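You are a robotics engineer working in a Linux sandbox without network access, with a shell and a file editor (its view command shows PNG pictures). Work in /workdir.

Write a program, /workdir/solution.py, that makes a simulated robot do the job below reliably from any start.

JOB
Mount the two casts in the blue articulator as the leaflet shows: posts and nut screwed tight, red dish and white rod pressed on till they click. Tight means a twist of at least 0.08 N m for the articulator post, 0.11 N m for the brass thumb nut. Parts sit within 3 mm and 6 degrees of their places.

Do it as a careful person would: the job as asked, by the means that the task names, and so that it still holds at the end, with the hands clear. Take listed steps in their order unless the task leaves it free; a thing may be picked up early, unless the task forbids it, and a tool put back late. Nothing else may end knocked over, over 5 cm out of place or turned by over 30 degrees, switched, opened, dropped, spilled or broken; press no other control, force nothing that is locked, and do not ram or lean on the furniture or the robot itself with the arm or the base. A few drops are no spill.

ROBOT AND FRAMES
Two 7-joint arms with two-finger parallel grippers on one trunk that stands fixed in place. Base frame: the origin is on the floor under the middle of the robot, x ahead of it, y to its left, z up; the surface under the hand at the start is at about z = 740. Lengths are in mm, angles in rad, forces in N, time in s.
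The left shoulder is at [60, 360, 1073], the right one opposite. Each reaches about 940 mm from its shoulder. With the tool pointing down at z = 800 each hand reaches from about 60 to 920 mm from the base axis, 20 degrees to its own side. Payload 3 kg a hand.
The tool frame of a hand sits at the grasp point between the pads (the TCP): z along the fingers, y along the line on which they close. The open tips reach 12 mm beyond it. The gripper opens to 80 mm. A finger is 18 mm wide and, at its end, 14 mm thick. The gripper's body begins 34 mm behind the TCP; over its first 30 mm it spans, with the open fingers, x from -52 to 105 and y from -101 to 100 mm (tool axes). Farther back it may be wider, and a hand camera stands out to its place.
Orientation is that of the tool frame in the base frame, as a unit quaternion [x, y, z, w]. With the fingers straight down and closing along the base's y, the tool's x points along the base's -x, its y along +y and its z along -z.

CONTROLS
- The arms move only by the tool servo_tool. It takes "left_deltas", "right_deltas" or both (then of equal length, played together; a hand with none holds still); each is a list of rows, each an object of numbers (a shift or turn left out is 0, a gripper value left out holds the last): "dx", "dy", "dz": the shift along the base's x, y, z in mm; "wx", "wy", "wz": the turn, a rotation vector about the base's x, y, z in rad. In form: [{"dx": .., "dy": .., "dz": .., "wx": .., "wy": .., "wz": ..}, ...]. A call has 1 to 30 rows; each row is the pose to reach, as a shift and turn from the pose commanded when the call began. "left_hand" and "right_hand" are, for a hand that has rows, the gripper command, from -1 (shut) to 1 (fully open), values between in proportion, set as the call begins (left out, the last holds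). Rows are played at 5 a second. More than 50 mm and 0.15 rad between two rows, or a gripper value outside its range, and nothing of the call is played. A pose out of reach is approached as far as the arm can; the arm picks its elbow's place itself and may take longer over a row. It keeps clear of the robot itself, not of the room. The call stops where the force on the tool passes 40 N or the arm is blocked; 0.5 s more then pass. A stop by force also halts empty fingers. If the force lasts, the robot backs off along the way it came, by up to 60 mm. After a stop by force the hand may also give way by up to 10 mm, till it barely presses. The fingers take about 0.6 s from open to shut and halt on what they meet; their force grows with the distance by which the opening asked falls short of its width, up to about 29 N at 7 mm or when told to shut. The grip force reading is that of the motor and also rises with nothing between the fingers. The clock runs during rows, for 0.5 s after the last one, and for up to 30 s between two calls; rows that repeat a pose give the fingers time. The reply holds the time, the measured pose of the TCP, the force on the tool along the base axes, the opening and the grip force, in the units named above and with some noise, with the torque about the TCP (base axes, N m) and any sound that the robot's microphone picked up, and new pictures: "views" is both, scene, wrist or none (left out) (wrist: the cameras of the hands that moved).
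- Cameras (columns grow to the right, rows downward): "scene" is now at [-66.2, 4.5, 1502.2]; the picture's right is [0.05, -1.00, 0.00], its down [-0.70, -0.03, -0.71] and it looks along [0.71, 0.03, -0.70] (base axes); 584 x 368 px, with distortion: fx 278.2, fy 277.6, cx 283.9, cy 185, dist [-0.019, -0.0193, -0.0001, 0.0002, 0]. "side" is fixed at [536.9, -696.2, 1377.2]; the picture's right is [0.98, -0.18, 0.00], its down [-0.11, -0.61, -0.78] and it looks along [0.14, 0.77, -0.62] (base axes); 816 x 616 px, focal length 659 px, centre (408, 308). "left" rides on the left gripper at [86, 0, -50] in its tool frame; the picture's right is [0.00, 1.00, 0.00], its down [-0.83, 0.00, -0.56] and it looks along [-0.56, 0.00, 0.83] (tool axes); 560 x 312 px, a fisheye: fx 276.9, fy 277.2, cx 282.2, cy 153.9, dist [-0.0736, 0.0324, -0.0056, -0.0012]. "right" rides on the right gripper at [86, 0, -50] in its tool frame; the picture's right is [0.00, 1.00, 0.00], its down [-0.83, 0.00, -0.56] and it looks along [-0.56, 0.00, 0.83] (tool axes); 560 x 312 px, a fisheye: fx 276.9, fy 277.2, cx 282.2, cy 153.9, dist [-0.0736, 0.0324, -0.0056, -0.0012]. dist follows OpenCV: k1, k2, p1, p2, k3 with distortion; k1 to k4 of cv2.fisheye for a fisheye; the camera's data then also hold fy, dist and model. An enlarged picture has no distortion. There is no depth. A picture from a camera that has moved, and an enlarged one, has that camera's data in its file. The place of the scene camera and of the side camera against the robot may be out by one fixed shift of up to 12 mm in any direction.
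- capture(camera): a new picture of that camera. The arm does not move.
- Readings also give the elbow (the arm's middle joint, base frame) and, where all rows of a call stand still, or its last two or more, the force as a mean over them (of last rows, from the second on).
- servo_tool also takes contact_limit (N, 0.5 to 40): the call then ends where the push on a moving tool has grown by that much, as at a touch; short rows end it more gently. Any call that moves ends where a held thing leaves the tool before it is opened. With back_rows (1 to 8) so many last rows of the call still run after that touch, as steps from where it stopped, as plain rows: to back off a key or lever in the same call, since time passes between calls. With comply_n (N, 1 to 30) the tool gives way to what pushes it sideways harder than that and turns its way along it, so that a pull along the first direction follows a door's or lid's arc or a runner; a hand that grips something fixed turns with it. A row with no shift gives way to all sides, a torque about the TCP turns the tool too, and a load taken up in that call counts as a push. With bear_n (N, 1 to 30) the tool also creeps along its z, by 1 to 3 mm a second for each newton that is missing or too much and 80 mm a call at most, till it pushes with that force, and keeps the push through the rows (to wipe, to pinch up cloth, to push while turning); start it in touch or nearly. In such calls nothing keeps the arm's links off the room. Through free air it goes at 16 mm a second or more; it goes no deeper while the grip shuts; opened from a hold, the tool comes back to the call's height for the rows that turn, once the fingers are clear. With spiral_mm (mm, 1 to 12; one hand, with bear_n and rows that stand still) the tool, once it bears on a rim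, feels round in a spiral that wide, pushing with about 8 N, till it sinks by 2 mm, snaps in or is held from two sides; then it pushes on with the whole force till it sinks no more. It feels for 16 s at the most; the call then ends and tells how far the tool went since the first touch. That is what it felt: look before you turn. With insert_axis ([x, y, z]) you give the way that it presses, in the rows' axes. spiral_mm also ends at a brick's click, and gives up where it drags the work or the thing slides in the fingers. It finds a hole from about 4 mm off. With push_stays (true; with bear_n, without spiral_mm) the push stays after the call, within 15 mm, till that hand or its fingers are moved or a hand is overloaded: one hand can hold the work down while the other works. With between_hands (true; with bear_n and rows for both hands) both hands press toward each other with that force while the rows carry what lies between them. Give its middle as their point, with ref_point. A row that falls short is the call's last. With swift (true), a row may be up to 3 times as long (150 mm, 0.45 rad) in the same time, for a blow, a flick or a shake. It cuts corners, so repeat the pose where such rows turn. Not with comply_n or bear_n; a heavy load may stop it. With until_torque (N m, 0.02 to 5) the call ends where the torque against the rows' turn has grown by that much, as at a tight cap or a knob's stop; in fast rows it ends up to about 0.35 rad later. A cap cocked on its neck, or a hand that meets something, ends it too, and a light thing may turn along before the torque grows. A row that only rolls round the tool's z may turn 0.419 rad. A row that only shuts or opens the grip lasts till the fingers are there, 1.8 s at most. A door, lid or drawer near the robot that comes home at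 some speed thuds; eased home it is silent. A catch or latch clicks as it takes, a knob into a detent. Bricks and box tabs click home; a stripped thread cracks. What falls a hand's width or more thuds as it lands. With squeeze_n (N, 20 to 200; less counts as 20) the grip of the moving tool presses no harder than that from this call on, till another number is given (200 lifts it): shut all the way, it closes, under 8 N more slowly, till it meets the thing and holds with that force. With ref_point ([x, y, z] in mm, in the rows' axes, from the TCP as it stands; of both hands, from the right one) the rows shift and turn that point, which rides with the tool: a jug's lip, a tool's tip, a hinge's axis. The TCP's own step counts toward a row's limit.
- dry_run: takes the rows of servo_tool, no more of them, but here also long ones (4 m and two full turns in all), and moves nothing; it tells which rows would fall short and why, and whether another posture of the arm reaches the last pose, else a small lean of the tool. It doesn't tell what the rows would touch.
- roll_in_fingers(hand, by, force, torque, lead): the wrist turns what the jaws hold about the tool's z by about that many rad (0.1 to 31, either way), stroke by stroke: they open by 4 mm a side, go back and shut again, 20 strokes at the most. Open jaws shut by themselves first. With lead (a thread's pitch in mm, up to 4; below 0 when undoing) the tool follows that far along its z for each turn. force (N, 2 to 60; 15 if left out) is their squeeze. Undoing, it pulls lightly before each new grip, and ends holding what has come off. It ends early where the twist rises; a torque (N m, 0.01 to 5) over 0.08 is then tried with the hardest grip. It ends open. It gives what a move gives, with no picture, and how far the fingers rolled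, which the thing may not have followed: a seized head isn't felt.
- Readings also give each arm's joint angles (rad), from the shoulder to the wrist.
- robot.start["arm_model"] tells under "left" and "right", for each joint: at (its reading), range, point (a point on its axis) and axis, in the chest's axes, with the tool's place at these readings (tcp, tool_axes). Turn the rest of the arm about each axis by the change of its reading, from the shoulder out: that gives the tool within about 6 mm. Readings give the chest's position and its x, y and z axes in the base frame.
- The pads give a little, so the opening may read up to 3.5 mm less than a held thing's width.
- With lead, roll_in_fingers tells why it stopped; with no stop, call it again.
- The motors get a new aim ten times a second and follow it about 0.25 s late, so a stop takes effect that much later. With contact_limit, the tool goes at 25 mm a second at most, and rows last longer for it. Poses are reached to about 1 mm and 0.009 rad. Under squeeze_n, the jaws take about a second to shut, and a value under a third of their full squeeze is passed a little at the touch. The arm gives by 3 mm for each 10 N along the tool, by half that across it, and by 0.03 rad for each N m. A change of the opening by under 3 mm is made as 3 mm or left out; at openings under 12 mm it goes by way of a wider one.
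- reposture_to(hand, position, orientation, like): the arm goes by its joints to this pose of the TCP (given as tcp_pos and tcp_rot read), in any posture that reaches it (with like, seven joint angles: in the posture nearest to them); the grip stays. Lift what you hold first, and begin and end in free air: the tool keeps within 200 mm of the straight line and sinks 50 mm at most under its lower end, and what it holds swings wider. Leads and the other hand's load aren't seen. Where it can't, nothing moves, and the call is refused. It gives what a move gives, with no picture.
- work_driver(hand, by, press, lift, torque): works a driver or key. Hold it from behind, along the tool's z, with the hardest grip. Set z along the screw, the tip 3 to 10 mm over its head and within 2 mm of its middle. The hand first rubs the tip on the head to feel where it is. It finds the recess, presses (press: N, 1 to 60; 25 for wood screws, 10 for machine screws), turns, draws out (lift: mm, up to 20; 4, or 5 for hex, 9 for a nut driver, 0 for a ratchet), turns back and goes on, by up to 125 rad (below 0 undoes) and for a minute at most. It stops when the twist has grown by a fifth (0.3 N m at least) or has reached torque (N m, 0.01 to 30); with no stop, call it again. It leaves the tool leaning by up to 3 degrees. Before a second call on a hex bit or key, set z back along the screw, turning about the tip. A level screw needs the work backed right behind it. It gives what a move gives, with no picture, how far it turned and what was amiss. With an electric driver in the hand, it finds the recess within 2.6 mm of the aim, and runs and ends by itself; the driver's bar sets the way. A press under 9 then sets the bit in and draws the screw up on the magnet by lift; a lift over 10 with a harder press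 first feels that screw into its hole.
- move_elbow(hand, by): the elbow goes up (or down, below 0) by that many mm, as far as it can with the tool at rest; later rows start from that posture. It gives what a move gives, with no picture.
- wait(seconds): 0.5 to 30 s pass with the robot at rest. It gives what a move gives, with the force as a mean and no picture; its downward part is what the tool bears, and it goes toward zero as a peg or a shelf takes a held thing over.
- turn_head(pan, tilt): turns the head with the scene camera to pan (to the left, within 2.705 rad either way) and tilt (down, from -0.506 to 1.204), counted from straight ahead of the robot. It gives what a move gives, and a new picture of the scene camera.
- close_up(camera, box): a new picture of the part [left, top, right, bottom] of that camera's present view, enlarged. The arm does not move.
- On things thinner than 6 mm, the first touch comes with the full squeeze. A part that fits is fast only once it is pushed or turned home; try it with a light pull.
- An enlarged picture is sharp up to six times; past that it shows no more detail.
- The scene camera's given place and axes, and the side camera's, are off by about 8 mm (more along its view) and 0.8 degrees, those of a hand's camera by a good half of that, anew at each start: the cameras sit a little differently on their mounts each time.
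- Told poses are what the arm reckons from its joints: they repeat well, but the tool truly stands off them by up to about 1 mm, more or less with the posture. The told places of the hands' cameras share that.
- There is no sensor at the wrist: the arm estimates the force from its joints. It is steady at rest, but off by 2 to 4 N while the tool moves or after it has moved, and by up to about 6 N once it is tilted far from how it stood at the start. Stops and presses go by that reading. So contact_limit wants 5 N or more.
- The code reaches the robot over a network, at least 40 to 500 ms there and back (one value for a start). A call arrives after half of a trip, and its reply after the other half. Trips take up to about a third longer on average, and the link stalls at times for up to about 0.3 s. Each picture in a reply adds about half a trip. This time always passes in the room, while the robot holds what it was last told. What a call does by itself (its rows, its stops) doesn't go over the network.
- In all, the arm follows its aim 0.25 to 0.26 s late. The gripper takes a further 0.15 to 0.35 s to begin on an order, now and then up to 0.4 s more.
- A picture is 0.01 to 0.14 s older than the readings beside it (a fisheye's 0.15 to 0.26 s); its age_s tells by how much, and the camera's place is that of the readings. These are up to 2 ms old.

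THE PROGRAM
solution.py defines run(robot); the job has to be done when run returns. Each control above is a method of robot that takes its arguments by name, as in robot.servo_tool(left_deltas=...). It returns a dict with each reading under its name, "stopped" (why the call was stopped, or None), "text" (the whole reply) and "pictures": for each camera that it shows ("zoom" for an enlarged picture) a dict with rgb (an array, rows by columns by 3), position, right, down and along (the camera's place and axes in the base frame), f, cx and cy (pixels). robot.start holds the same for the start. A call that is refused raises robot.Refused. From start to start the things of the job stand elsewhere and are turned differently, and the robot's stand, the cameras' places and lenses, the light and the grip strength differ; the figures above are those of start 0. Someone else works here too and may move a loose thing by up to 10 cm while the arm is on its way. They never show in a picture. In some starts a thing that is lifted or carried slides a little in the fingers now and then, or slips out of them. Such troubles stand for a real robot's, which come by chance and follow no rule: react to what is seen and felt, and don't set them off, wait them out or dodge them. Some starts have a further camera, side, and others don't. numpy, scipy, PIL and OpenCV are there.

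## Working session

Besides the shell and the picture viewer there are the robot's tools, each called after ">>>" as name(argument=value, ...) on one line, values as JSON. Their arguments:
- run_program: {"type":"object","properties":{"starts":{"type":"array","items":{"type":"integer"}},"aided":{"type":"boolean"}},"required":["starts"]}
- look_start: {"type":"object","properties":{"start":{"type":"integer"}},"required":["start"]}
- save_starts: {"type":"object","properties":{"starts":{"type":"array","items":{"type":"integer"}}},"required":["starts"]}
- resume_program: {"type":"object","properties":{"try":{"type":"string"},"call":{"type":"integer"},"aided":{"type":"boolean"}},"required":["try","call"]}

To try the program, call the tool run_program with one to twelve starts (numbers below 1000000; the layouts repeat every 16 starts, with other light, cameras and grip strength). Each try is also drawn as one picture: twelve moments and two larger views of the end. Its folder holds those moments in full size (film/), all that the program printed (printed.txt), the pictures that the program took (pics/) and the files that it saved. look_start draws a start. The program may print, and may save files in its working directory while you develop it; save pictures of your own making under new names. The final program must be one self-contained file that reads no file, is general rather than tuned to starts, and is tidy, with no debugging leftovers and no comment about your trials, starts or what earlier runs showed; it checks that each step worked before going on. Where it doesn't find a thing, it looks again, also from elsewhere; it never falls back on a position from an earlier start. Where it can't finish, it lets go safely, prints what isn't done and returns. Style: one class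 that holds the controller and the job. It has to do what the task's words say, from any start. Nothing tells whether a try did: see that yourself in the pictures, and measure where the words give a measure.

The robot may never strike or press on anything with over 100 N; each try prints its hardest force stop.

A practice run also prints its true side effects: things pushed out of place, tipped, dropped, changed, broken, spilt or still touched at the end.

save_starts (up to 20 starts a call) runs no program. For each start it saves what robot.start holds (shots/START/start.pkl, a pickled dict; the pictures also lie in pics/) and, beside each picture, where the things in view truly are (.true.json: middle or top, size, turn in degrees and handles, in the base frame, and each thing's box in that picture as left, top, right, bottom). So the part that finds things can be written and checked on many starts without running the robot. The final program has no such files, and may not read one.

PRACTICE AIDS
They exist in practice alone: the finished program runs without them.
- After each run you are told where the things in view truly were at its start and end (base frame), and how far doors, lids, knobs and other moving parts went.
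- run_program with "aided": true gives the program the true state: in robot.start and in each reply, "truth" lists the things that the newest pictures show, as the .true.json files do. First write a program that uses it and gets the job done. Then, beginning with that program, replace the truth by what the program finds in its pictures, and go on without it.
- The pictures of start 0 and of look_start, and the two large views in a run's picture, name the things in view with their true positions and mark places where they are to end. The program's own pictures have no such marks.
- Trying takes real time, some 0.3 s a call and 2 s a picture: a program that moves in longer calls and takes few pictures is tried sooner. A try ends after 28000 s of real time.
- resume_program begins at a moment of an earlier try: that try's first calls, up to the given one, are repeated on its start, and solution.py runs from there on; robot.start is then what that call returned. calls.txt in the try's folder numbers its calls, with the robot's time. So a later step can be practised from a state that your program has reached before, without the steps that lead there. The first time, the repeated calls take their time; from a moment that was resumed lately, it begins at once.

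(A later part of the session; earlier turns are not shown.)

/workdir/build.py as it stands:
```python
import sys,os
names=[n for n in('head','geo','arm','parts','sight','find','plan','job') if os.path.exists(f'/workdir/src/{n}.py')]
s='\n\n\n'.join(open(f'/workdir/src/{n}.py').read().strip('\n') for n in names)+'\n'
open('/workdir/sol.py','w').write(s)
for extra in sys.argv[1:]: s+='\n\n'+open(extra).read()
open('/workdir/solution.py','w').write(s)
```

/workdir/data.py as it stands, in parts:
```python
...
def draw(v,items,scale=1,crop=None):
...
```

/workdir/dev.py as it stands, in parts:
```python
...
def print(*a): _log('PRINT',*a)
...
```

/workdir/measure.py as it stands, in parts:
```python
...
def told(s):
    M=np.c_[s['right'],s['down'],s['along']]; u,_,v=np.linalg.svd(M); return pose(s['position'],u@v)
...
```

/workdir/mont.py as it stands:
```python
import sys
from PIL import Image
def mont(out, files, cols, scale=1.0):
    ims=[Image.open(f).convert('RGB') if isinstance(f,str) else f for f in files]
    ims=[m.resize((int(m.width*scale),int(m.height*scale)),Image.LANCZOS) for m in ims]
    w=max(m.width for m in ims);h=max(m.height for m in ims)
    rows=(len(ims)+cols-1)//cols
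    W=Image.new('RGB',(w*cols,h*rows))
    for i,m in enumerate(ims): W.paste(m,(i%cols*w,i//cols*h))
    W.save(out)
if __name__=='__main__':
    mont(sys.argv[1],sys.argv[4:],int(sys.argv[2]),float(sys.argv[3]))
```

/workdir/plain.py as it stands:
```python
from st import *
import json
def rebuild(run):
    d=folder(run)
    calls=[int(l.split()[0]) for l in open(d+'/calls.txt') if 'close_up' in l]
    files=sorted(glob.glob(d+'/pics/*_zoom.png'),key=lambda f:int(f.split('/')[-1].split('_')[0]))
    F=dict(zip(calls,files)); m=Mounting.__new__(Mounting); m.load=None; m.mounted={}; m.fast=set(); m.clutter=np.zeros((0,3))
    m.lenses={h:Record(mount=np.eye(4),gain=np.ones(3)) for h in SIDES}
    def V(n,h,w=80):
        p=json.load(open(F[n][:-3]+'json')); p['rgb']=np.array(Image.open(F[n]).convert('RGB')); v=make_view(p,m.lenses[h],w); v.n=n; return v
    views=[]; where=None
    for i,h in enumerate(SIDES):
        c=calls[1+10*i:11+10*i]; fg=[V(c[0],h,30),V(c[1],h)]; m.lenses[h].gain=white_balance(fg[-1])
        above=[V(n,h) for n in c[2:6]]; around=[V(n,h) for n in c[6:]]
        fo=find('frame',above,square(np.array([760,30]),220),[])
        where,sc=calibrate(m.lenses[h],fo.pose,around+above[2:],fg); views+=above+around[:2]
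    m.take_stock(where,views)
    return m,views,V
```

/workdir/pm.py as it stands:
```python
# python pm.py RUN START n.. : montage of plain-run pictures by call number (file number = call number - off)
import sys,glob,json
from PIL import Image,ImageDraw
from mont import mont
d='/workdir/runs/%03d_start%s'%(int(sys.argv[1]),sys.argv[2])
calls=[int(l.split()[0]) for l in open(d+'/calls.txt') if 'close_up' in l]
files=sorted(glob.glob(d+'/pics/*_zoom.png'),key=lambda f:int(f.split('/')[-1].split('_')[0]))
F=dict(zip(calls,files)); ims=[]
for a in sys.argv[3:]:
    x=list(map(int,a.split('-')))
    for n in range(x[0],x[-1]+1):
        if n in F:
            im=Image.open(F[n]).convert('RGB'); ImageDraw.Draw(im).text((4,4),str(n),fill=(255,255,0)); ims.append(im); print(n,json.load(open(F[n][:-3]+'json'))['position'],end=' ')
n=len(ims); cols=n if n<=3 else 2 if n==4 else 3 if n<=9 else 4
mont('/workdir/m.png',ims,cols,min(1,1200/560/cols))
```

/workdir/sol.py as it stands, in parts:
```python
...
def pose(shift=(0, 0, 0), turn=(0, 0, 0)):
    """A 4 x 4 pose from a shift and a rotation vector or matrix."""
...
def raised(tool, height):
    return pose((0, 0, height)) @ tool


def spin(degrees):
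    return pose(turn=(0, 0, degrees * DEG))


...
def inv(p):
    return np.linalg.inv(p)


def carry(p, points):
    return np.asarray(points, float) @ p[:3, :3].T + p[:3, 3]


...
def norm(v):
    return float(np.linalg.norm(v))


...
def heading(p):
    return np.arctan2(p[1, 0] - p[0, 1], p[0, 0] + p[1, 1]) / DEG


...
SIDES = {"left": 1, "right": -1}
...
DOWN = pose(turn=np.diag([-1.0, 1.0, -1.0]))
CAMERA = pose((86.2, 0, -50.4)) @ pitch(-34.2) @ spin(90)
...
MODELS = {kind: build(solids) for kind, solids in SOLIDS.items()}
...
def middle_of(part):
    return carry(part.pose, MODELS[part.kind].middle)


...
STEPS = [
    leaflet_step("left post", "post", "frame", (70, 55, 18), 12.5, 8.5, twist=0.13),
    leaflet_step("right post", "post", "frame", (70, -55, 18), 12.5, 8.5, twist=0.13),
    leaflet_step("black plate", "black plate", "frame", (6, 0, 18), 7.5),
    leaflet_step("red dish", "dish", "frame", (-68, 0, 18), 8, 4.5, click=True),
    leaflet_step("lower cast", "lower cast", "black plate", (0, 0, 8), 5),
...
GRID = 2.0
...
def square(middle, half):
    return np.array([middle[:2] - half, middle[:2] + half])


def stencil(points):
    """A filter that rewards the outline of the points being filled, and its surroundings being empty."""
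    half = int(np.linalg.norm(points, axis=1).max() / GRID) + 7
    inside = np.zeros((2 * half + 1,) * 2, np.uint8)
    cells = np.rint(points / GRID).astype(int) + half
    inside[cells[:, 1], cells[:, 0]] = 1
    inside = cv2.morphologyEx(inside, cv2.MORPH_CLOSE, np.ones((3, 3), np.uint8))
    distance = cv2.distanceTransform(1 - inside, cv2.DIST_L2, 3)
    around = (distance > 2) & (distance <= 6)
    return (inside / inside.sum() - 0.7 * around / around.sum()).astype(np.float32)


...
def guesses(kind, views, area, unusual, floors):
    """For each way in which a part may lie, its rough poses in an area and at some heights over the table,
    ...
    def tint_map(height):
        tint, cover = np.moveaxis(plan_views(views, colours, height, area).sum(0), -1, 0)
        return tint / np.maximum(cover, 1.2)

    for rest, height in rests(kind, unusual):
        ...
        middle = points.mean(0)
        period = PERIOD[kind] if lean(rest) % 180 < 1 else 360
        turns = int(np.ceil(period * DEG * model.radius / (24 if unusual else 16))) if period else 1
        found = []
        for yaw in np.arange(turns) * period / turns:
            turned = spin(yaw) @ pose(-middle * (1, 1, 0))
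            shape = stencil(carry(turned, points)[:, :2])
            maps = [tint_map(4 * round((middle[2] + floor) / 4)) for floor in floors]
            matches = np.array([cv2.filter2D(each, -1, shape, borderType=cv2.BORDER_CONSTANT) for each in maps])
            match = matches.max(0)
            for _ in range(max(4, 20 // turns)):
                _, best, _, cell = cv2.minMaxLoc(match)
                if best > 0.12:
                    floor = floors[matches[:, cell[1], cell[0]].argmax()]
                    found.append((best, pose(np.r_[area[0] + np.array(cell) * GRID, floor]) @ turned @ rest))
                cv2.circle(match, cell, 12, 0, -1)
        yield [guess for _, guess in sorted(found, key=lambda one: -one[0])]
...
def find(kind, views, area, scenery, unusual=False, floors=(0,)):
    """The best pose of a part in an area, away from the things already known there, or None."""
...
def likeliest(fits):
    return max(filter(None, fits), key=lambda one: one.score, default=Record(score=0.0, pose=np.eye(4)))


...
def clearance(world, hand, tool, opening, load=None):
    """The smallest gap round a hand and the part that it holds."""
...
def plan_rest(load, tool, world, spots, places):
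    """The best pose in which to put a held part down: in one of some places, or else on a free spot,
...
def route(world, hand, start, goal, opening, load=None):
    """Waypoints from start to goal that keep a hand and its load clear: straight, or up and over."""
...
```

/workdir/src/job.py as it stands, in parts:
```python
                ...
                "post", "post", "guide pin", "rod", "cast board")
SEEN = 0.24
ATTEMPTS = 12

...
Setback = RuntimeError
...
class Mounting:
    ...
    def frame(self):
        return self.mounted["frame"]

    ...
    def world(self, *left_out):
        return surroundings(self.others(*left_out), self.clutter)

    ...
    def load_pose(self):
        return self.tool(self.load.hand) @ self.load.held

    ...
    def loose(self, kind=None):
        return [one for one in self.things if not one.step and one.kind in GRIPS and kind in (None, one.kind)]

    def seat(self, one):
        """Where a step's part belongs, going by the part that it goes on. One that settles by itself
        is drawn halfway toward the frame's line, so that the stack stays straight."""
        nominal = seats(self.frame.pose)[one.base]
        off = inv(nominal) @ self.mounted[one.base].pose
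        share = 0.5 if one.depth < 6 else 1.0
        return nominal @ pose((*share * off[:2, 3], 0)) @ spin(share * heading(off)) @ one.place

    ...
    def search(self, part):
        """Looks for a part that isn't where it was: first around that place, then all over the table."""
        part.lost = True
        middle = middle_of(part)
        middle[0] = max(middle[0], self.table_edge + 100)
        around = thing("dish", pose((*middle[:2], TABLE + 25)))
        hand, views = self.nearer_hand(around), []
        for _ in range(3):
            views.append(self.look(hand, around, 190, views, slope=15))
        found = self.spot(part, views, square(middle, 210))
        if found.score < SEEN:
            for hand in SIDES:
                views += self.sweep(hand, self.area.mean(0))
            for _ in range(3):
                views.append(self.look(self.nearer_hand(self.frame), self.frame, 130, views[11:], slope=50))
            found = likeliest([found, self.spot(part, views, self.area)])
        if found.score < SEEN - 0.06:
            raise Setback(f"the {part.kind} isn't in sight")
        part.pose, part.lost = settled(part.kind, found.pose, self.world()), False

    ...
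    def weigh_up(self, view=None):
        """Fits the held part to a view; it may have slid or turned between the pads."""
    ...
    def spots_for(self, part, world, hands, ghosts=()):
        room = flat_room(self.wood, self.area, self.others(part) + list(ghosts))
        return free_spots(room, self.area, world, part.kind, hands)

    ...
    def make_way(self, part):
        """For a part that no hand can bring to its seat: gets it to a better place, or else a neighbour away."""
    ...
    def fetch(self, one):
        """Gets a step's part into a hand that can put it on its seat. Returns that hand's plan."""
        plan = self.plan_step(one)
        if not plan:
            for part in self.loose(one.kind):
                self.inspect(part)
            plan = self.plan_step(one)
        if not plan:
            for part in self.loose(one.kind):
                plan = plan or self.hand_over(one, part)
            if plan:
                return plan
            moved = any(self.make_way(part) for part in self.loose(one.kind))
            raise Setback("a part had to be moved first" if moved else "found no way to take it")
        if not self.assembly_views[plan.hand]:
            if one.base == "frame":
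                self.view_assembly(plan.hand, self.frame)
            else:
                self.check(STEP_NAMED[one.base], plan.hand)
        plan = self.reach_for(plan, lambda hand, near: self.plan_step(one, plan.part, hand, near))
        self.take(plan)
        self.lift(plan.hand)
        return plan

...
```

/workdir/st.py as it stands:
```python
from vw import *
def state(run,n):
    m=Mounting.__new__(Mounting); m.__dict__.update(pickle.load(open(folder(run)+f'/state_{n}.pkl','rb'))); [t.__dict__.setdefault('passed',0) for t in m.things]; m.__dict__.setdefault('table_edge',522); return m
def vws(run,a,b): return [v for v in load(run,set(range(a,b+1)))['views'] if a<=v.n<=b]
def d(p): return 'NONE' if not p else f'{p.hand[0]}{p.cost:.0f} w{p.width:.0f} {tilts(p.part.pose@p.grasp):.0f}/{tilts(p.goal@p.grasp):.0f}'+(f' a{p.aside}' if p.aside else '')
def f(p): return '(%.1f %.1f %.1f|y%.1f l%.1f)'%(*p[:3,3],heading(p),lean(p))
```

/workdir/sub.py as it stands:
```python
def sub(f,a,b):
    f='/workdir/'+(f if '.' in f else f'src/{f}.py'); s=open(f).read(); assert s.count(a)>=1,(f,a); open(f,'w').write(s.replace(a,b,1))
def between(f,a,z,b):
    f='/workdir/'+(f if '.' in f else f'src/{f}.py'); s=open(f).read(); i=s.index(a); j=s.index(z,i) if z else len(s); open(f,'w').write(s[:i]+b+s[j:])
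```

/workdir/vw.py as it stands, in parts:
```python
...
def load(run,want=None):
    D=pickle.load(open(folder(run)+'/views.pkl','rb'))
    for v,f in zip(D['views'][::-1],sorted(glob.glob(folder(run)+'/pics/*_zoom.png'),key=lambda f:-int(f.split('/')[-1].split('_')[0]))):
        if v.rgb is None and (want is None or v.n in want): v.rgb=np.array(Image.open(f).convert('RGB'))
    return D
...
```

View /workdir/m.png

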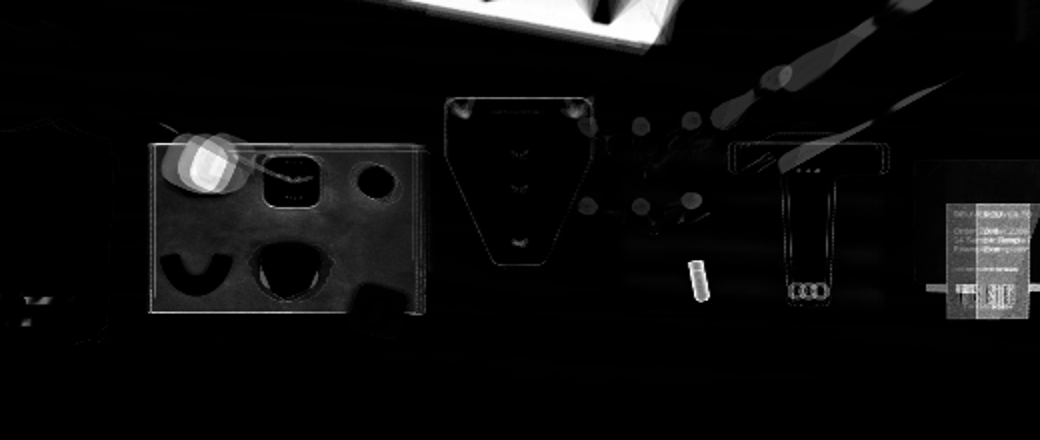

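```bash
cd /workdir && cat > e14.py <<'E'
from sub import *
sub('find','''        return tint / np.maximum(cover, 1.2)
''','''        return without_sheets(tint / np.maximum(cover, 1.2), int(2 * model.radius / GRID))
''')
sub('find','''def stencil(points):''','''def without_sheets(tint, size):
    """A tint map less its patches that are over so many cells wide each way, such as sheets of paper."""
    filled = cv2.morphologyEx(tint, cv2.MORPH_CLOSE, np.ones((9, 9), np.uint8))
    sheets = cv2.morphologyEx(filled, cv2.MORPH_OPEN, np.ones((size | 1,) * 2, np.uint8))
    return np.maximum(tint - cv2.dilate(sheets, np.ones((9, 9), np.uint8)), 0)


def stencil(points):''')
sub('find','borderType=cv2.BORDER_CONSTANT','borderType=cv2.BORDER_REPLICATE')
E
python e14.py && python build.py && cat > t41.py <<'E'
from plain import *
m,views,V=rebuild('23:57'); print(f(m.loose('rod')[0].pose)); M=MODELS['rod']
def ranks(name,views,area,true):
    for g in guesses('rod',views,area,False,(0,)):
        P=np.array([carry(p,M.middle)[:2] for p in g]+[(0,0)]); d=np.linalg.norm(P-true,axis=1)
        print(name,len(g),'true',np.flatnonzero(d<15)[:4],'back',(P[:,0]>880).sum(),end=' | ')
    print()
ranks('57',views,m.area+[(20,80),(-60,-80)],(642,-150)); ranks('57all',views,m.area,(642,-150))
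for run in ('22:48','22:49','22:50','22:51','22:53','21:45'):
    k=state(run,47); W=vws(run,0,47); W=W[2:8]+W[12:18]; ranks(run,W,k.area,middle_of(k.loose('rod')[0])[:2])
E
python t41.py
```

```text
(664.1 -146.6 755.4|y10.1 l90.5)
57 20 true [6 9] back 11 | 57 40 true [ 0  1 12 14] back 32 | 
57all 20 true [6 8] back 9 | 57all 40 true [0 1 8 9] back 28 | 
22:48 20 true [1] back 11 | 22:48 40 true [0 1 2 3] back 24 | 
22:49 20 true [0 1] back 5 | 22:49 40 true [ 0  1 11 12] back 27 | 
22:50 20 true [0] back 8 | 22:50 40 true [20 21 22 23] back 30 | 
22:51 20 true [0 1] back 10 | 22:51 40 true [0 1 2 3] back 23 | 
22:53 20 true [0 1] back 9 | 22:53 40 true [0 1 2 3] back 21 | 
21:45 20 true [1 2] back 1 | 21:45 40 true [0 1 2 3] back 2 | 
```

```bash
cd /workdir && cat > e15.py <<'E'
from sub import *
sub('job','''        if found.score < SEEN:
            for hand in SIDES:''','''        if found.score < SURE:
            for hand in SIDES:''')
sub('job','SEEN = 0.24\n','SEEN, SURE = 0.24, 0.36\n')
sub('job','''            moved = any(self.make_way(part) for part in self.loose(one.kind))
            raise Setback("a part had to be moved first" if moved else "found no way to take it")
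''','''            if any(self.make_way(part) for part in self.loose(one.kind)):
                raise Setback("a part had to be moved first")
            for part in self.loose(one.kind):
                part.lost = True
            raise Setback("found no way to take it")
''')
E
python e15.py && python build.py; python pm.py 23 62 74-99
```

```text
74 [601.7, -77.1, 905.1] 83 [615.1, 60.9, 899.5] 88 [735.3, -356.1, 908.4] 94 [528.6, 29.5, 902.9] 96 [610.4, -105.5, 873.6] 98 [733.6, -6.2, 902.6] 
```

View /workdir/m.png

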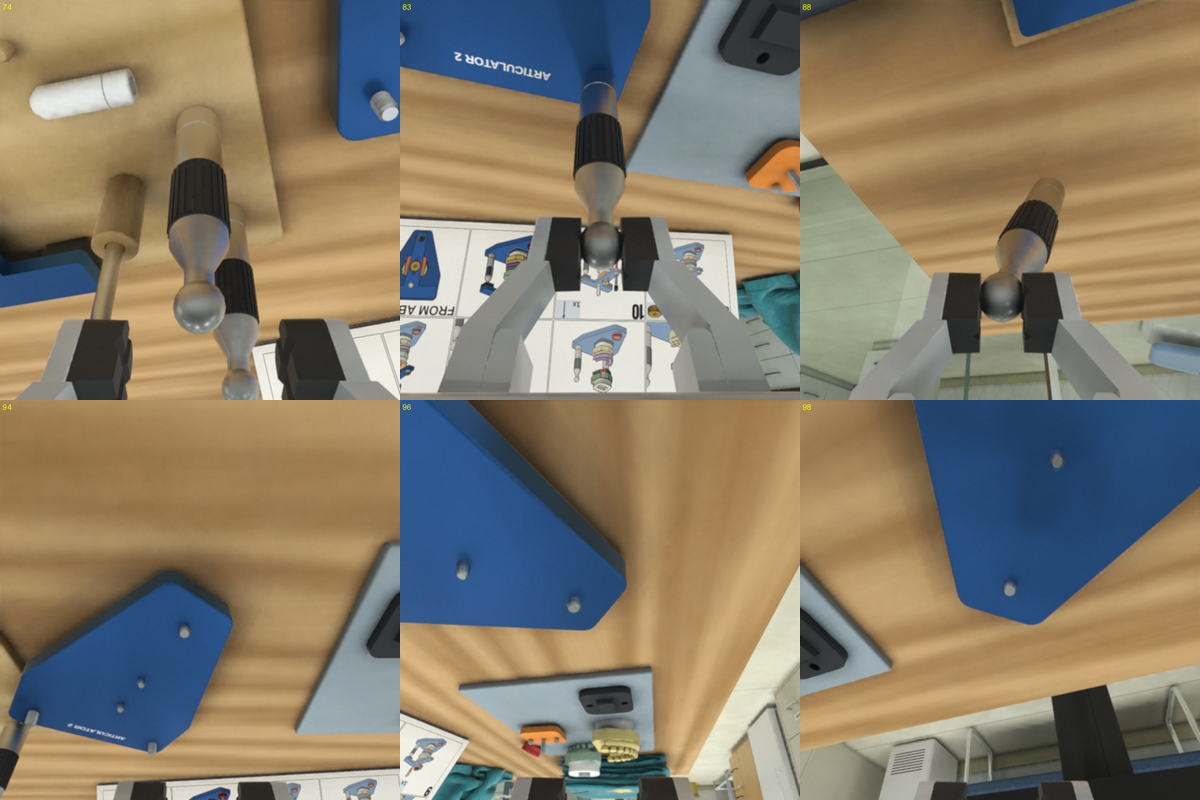

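```bash
cd /workdir && cat > t42.py <<'E'
from plain import *
m,views,V=rebuild('23:62')
vs=[V(n,'right') for n in (67,69)]
print([ (v.eye) for v in vs]); fr=likeliest([find('frame',vs,square(np.array([680,27]),130),[])]); print(fr.score,f(fr.pose))
m.frame.pose=pose((*fr.pose[:2,3],740))@spin(heading(fr.pose))
v=V(83,'right',13.6); T=v.told@inv(CAMERA); seat=m.seat(STEPS[0]); print('tool',f(T@DOWN),'seat',f(seat))
part=min(m.loose('post'),key=lambda p:p.pose[0,3])
held=inv(T)@pose((*T[:2,3],T[2,3]-74)); held=inv(T)@raised(seat,22.5); print('grip height',inv(held)[:3,3])
m.load=Record(part=part,kind='post',held=held,width=13.6,hand='right',origin=part.pose,tried=[])
m.tool=lambda h:T
m.weigh_up(v); print('after',f(m.load_pose()),inv(m.load.held)[:3,3])
w=m.world(); rest=plan_rest(m.load,T,w,m.spots_for(part,w,['right']),[part.pose]); print('rest',f(rest))
for p in route(w,'right',T,raised(rest@inv(m.load.held),32),13.6,m.load): print(p[:3,3].round(),round(clearance(w,'right',p,13.6,m.load)),end=' ')
im=draw(v,[('post',m.load_pose()),('frame',m.frame.pose)]); mont('m.png',[im],1,1)
E
python t42.py
```

```text
[array([528.3,  30.7, 902.6]), array([ 610.6, -105.1,  872.5])]
0.5645166588559252 (634.2 29.9 739.9|y-1.4 l0.2)
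tool (705.9 83.2 864.6|y13.6 l9.8) seat (705.6 83.2 758.0|y-1.4 l0.0)
grip height [3.64912617e-01 6.75460626e-02 8.40589879e+01]
after (706.1 83.5 761.9|y-1.3 l0.4) [ -0.81728425  -0.34170812 102.65887986]
rest (825.8 -380.8 740.0|y-30.0 l0.0)
[706.  83. 889.] 15 [720.  66. 889.] 16 [734.  49. 881.] 20 [747.  32. 881.] 24 [761.  15. 881.] 25 [773.  -3. 881.] 25 [785. -20. 881.] 25 [796. -38. 881.] 25 [806. -56. 881.] 25 [815. -74. 881.] 25 [823. -93. 881.] 25 [ 829. -112.  881.] 25 [ 835. -131.  881.] 19 [ 839. -150.  881.] 18 [ 843. -170.  881.] 18 [ 845. -190.  881.] 20 [ 845. -211.  881.] 25 [ 845. -231.  875.] 25 [ 844. -252.  875.] 25 [ 842. -273.  875.] 25 [ 840. -294.  875.] 25 [ 837. -316.  875.] 25 [ 833. -337.  875.] 25 [ 829. -359.  875.] 25 [ 825. -381.  875.] 25 [ 825. -381.  875.] 25 
```

View /workdir/m.png

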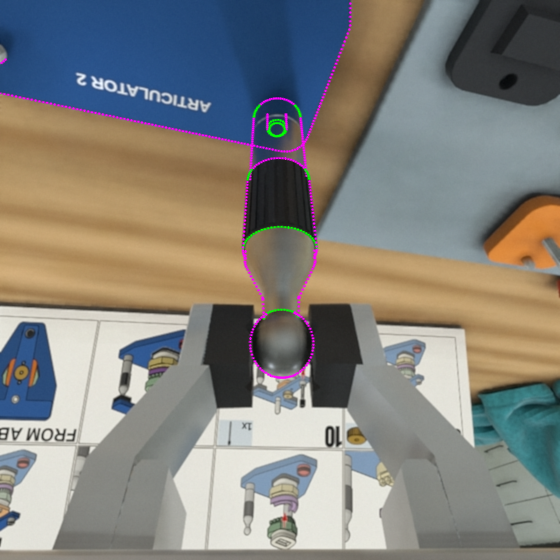

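```bash
cd /workdir && wc -l src/*.py && cat t37.py
```

```text
   106 src/arm.py
   258 src/find.py
   232 src/geo.py
    20 src/head.py
   840 src/job.py
   198 src/parts.py
   468 src/plan.py
   214 src/sight.py
  2336 total
from st import *
import time
for run in sys.argv[1:]:
    n=min(int(x.split('_')[-1][:-4]) for x in glob.glob(folder(run)+'/state_*'))
    m=state(run,n); V=vws(run,0,n); V=V[2:8]+V[12:18]; old=m.things; t=time.time()
    m.take_stock(m.frame.pose,V)
    diff=[(a.kind,round(min(norm(middle_of(a)-middle_of(b)) for b in old if b.kind==a.kind) if any(b.kind==a.kind for b in old) else -1,1),'LOST'*bool(a.lost)) for a in m.things]
    print(run,n,[x for x in diff if abs(x[1])>1 or x[2]],len(old),len(m.things),'edge %.0f'%m.table_edge,'%.0fs'%(time.time()-t),flush=True)
```

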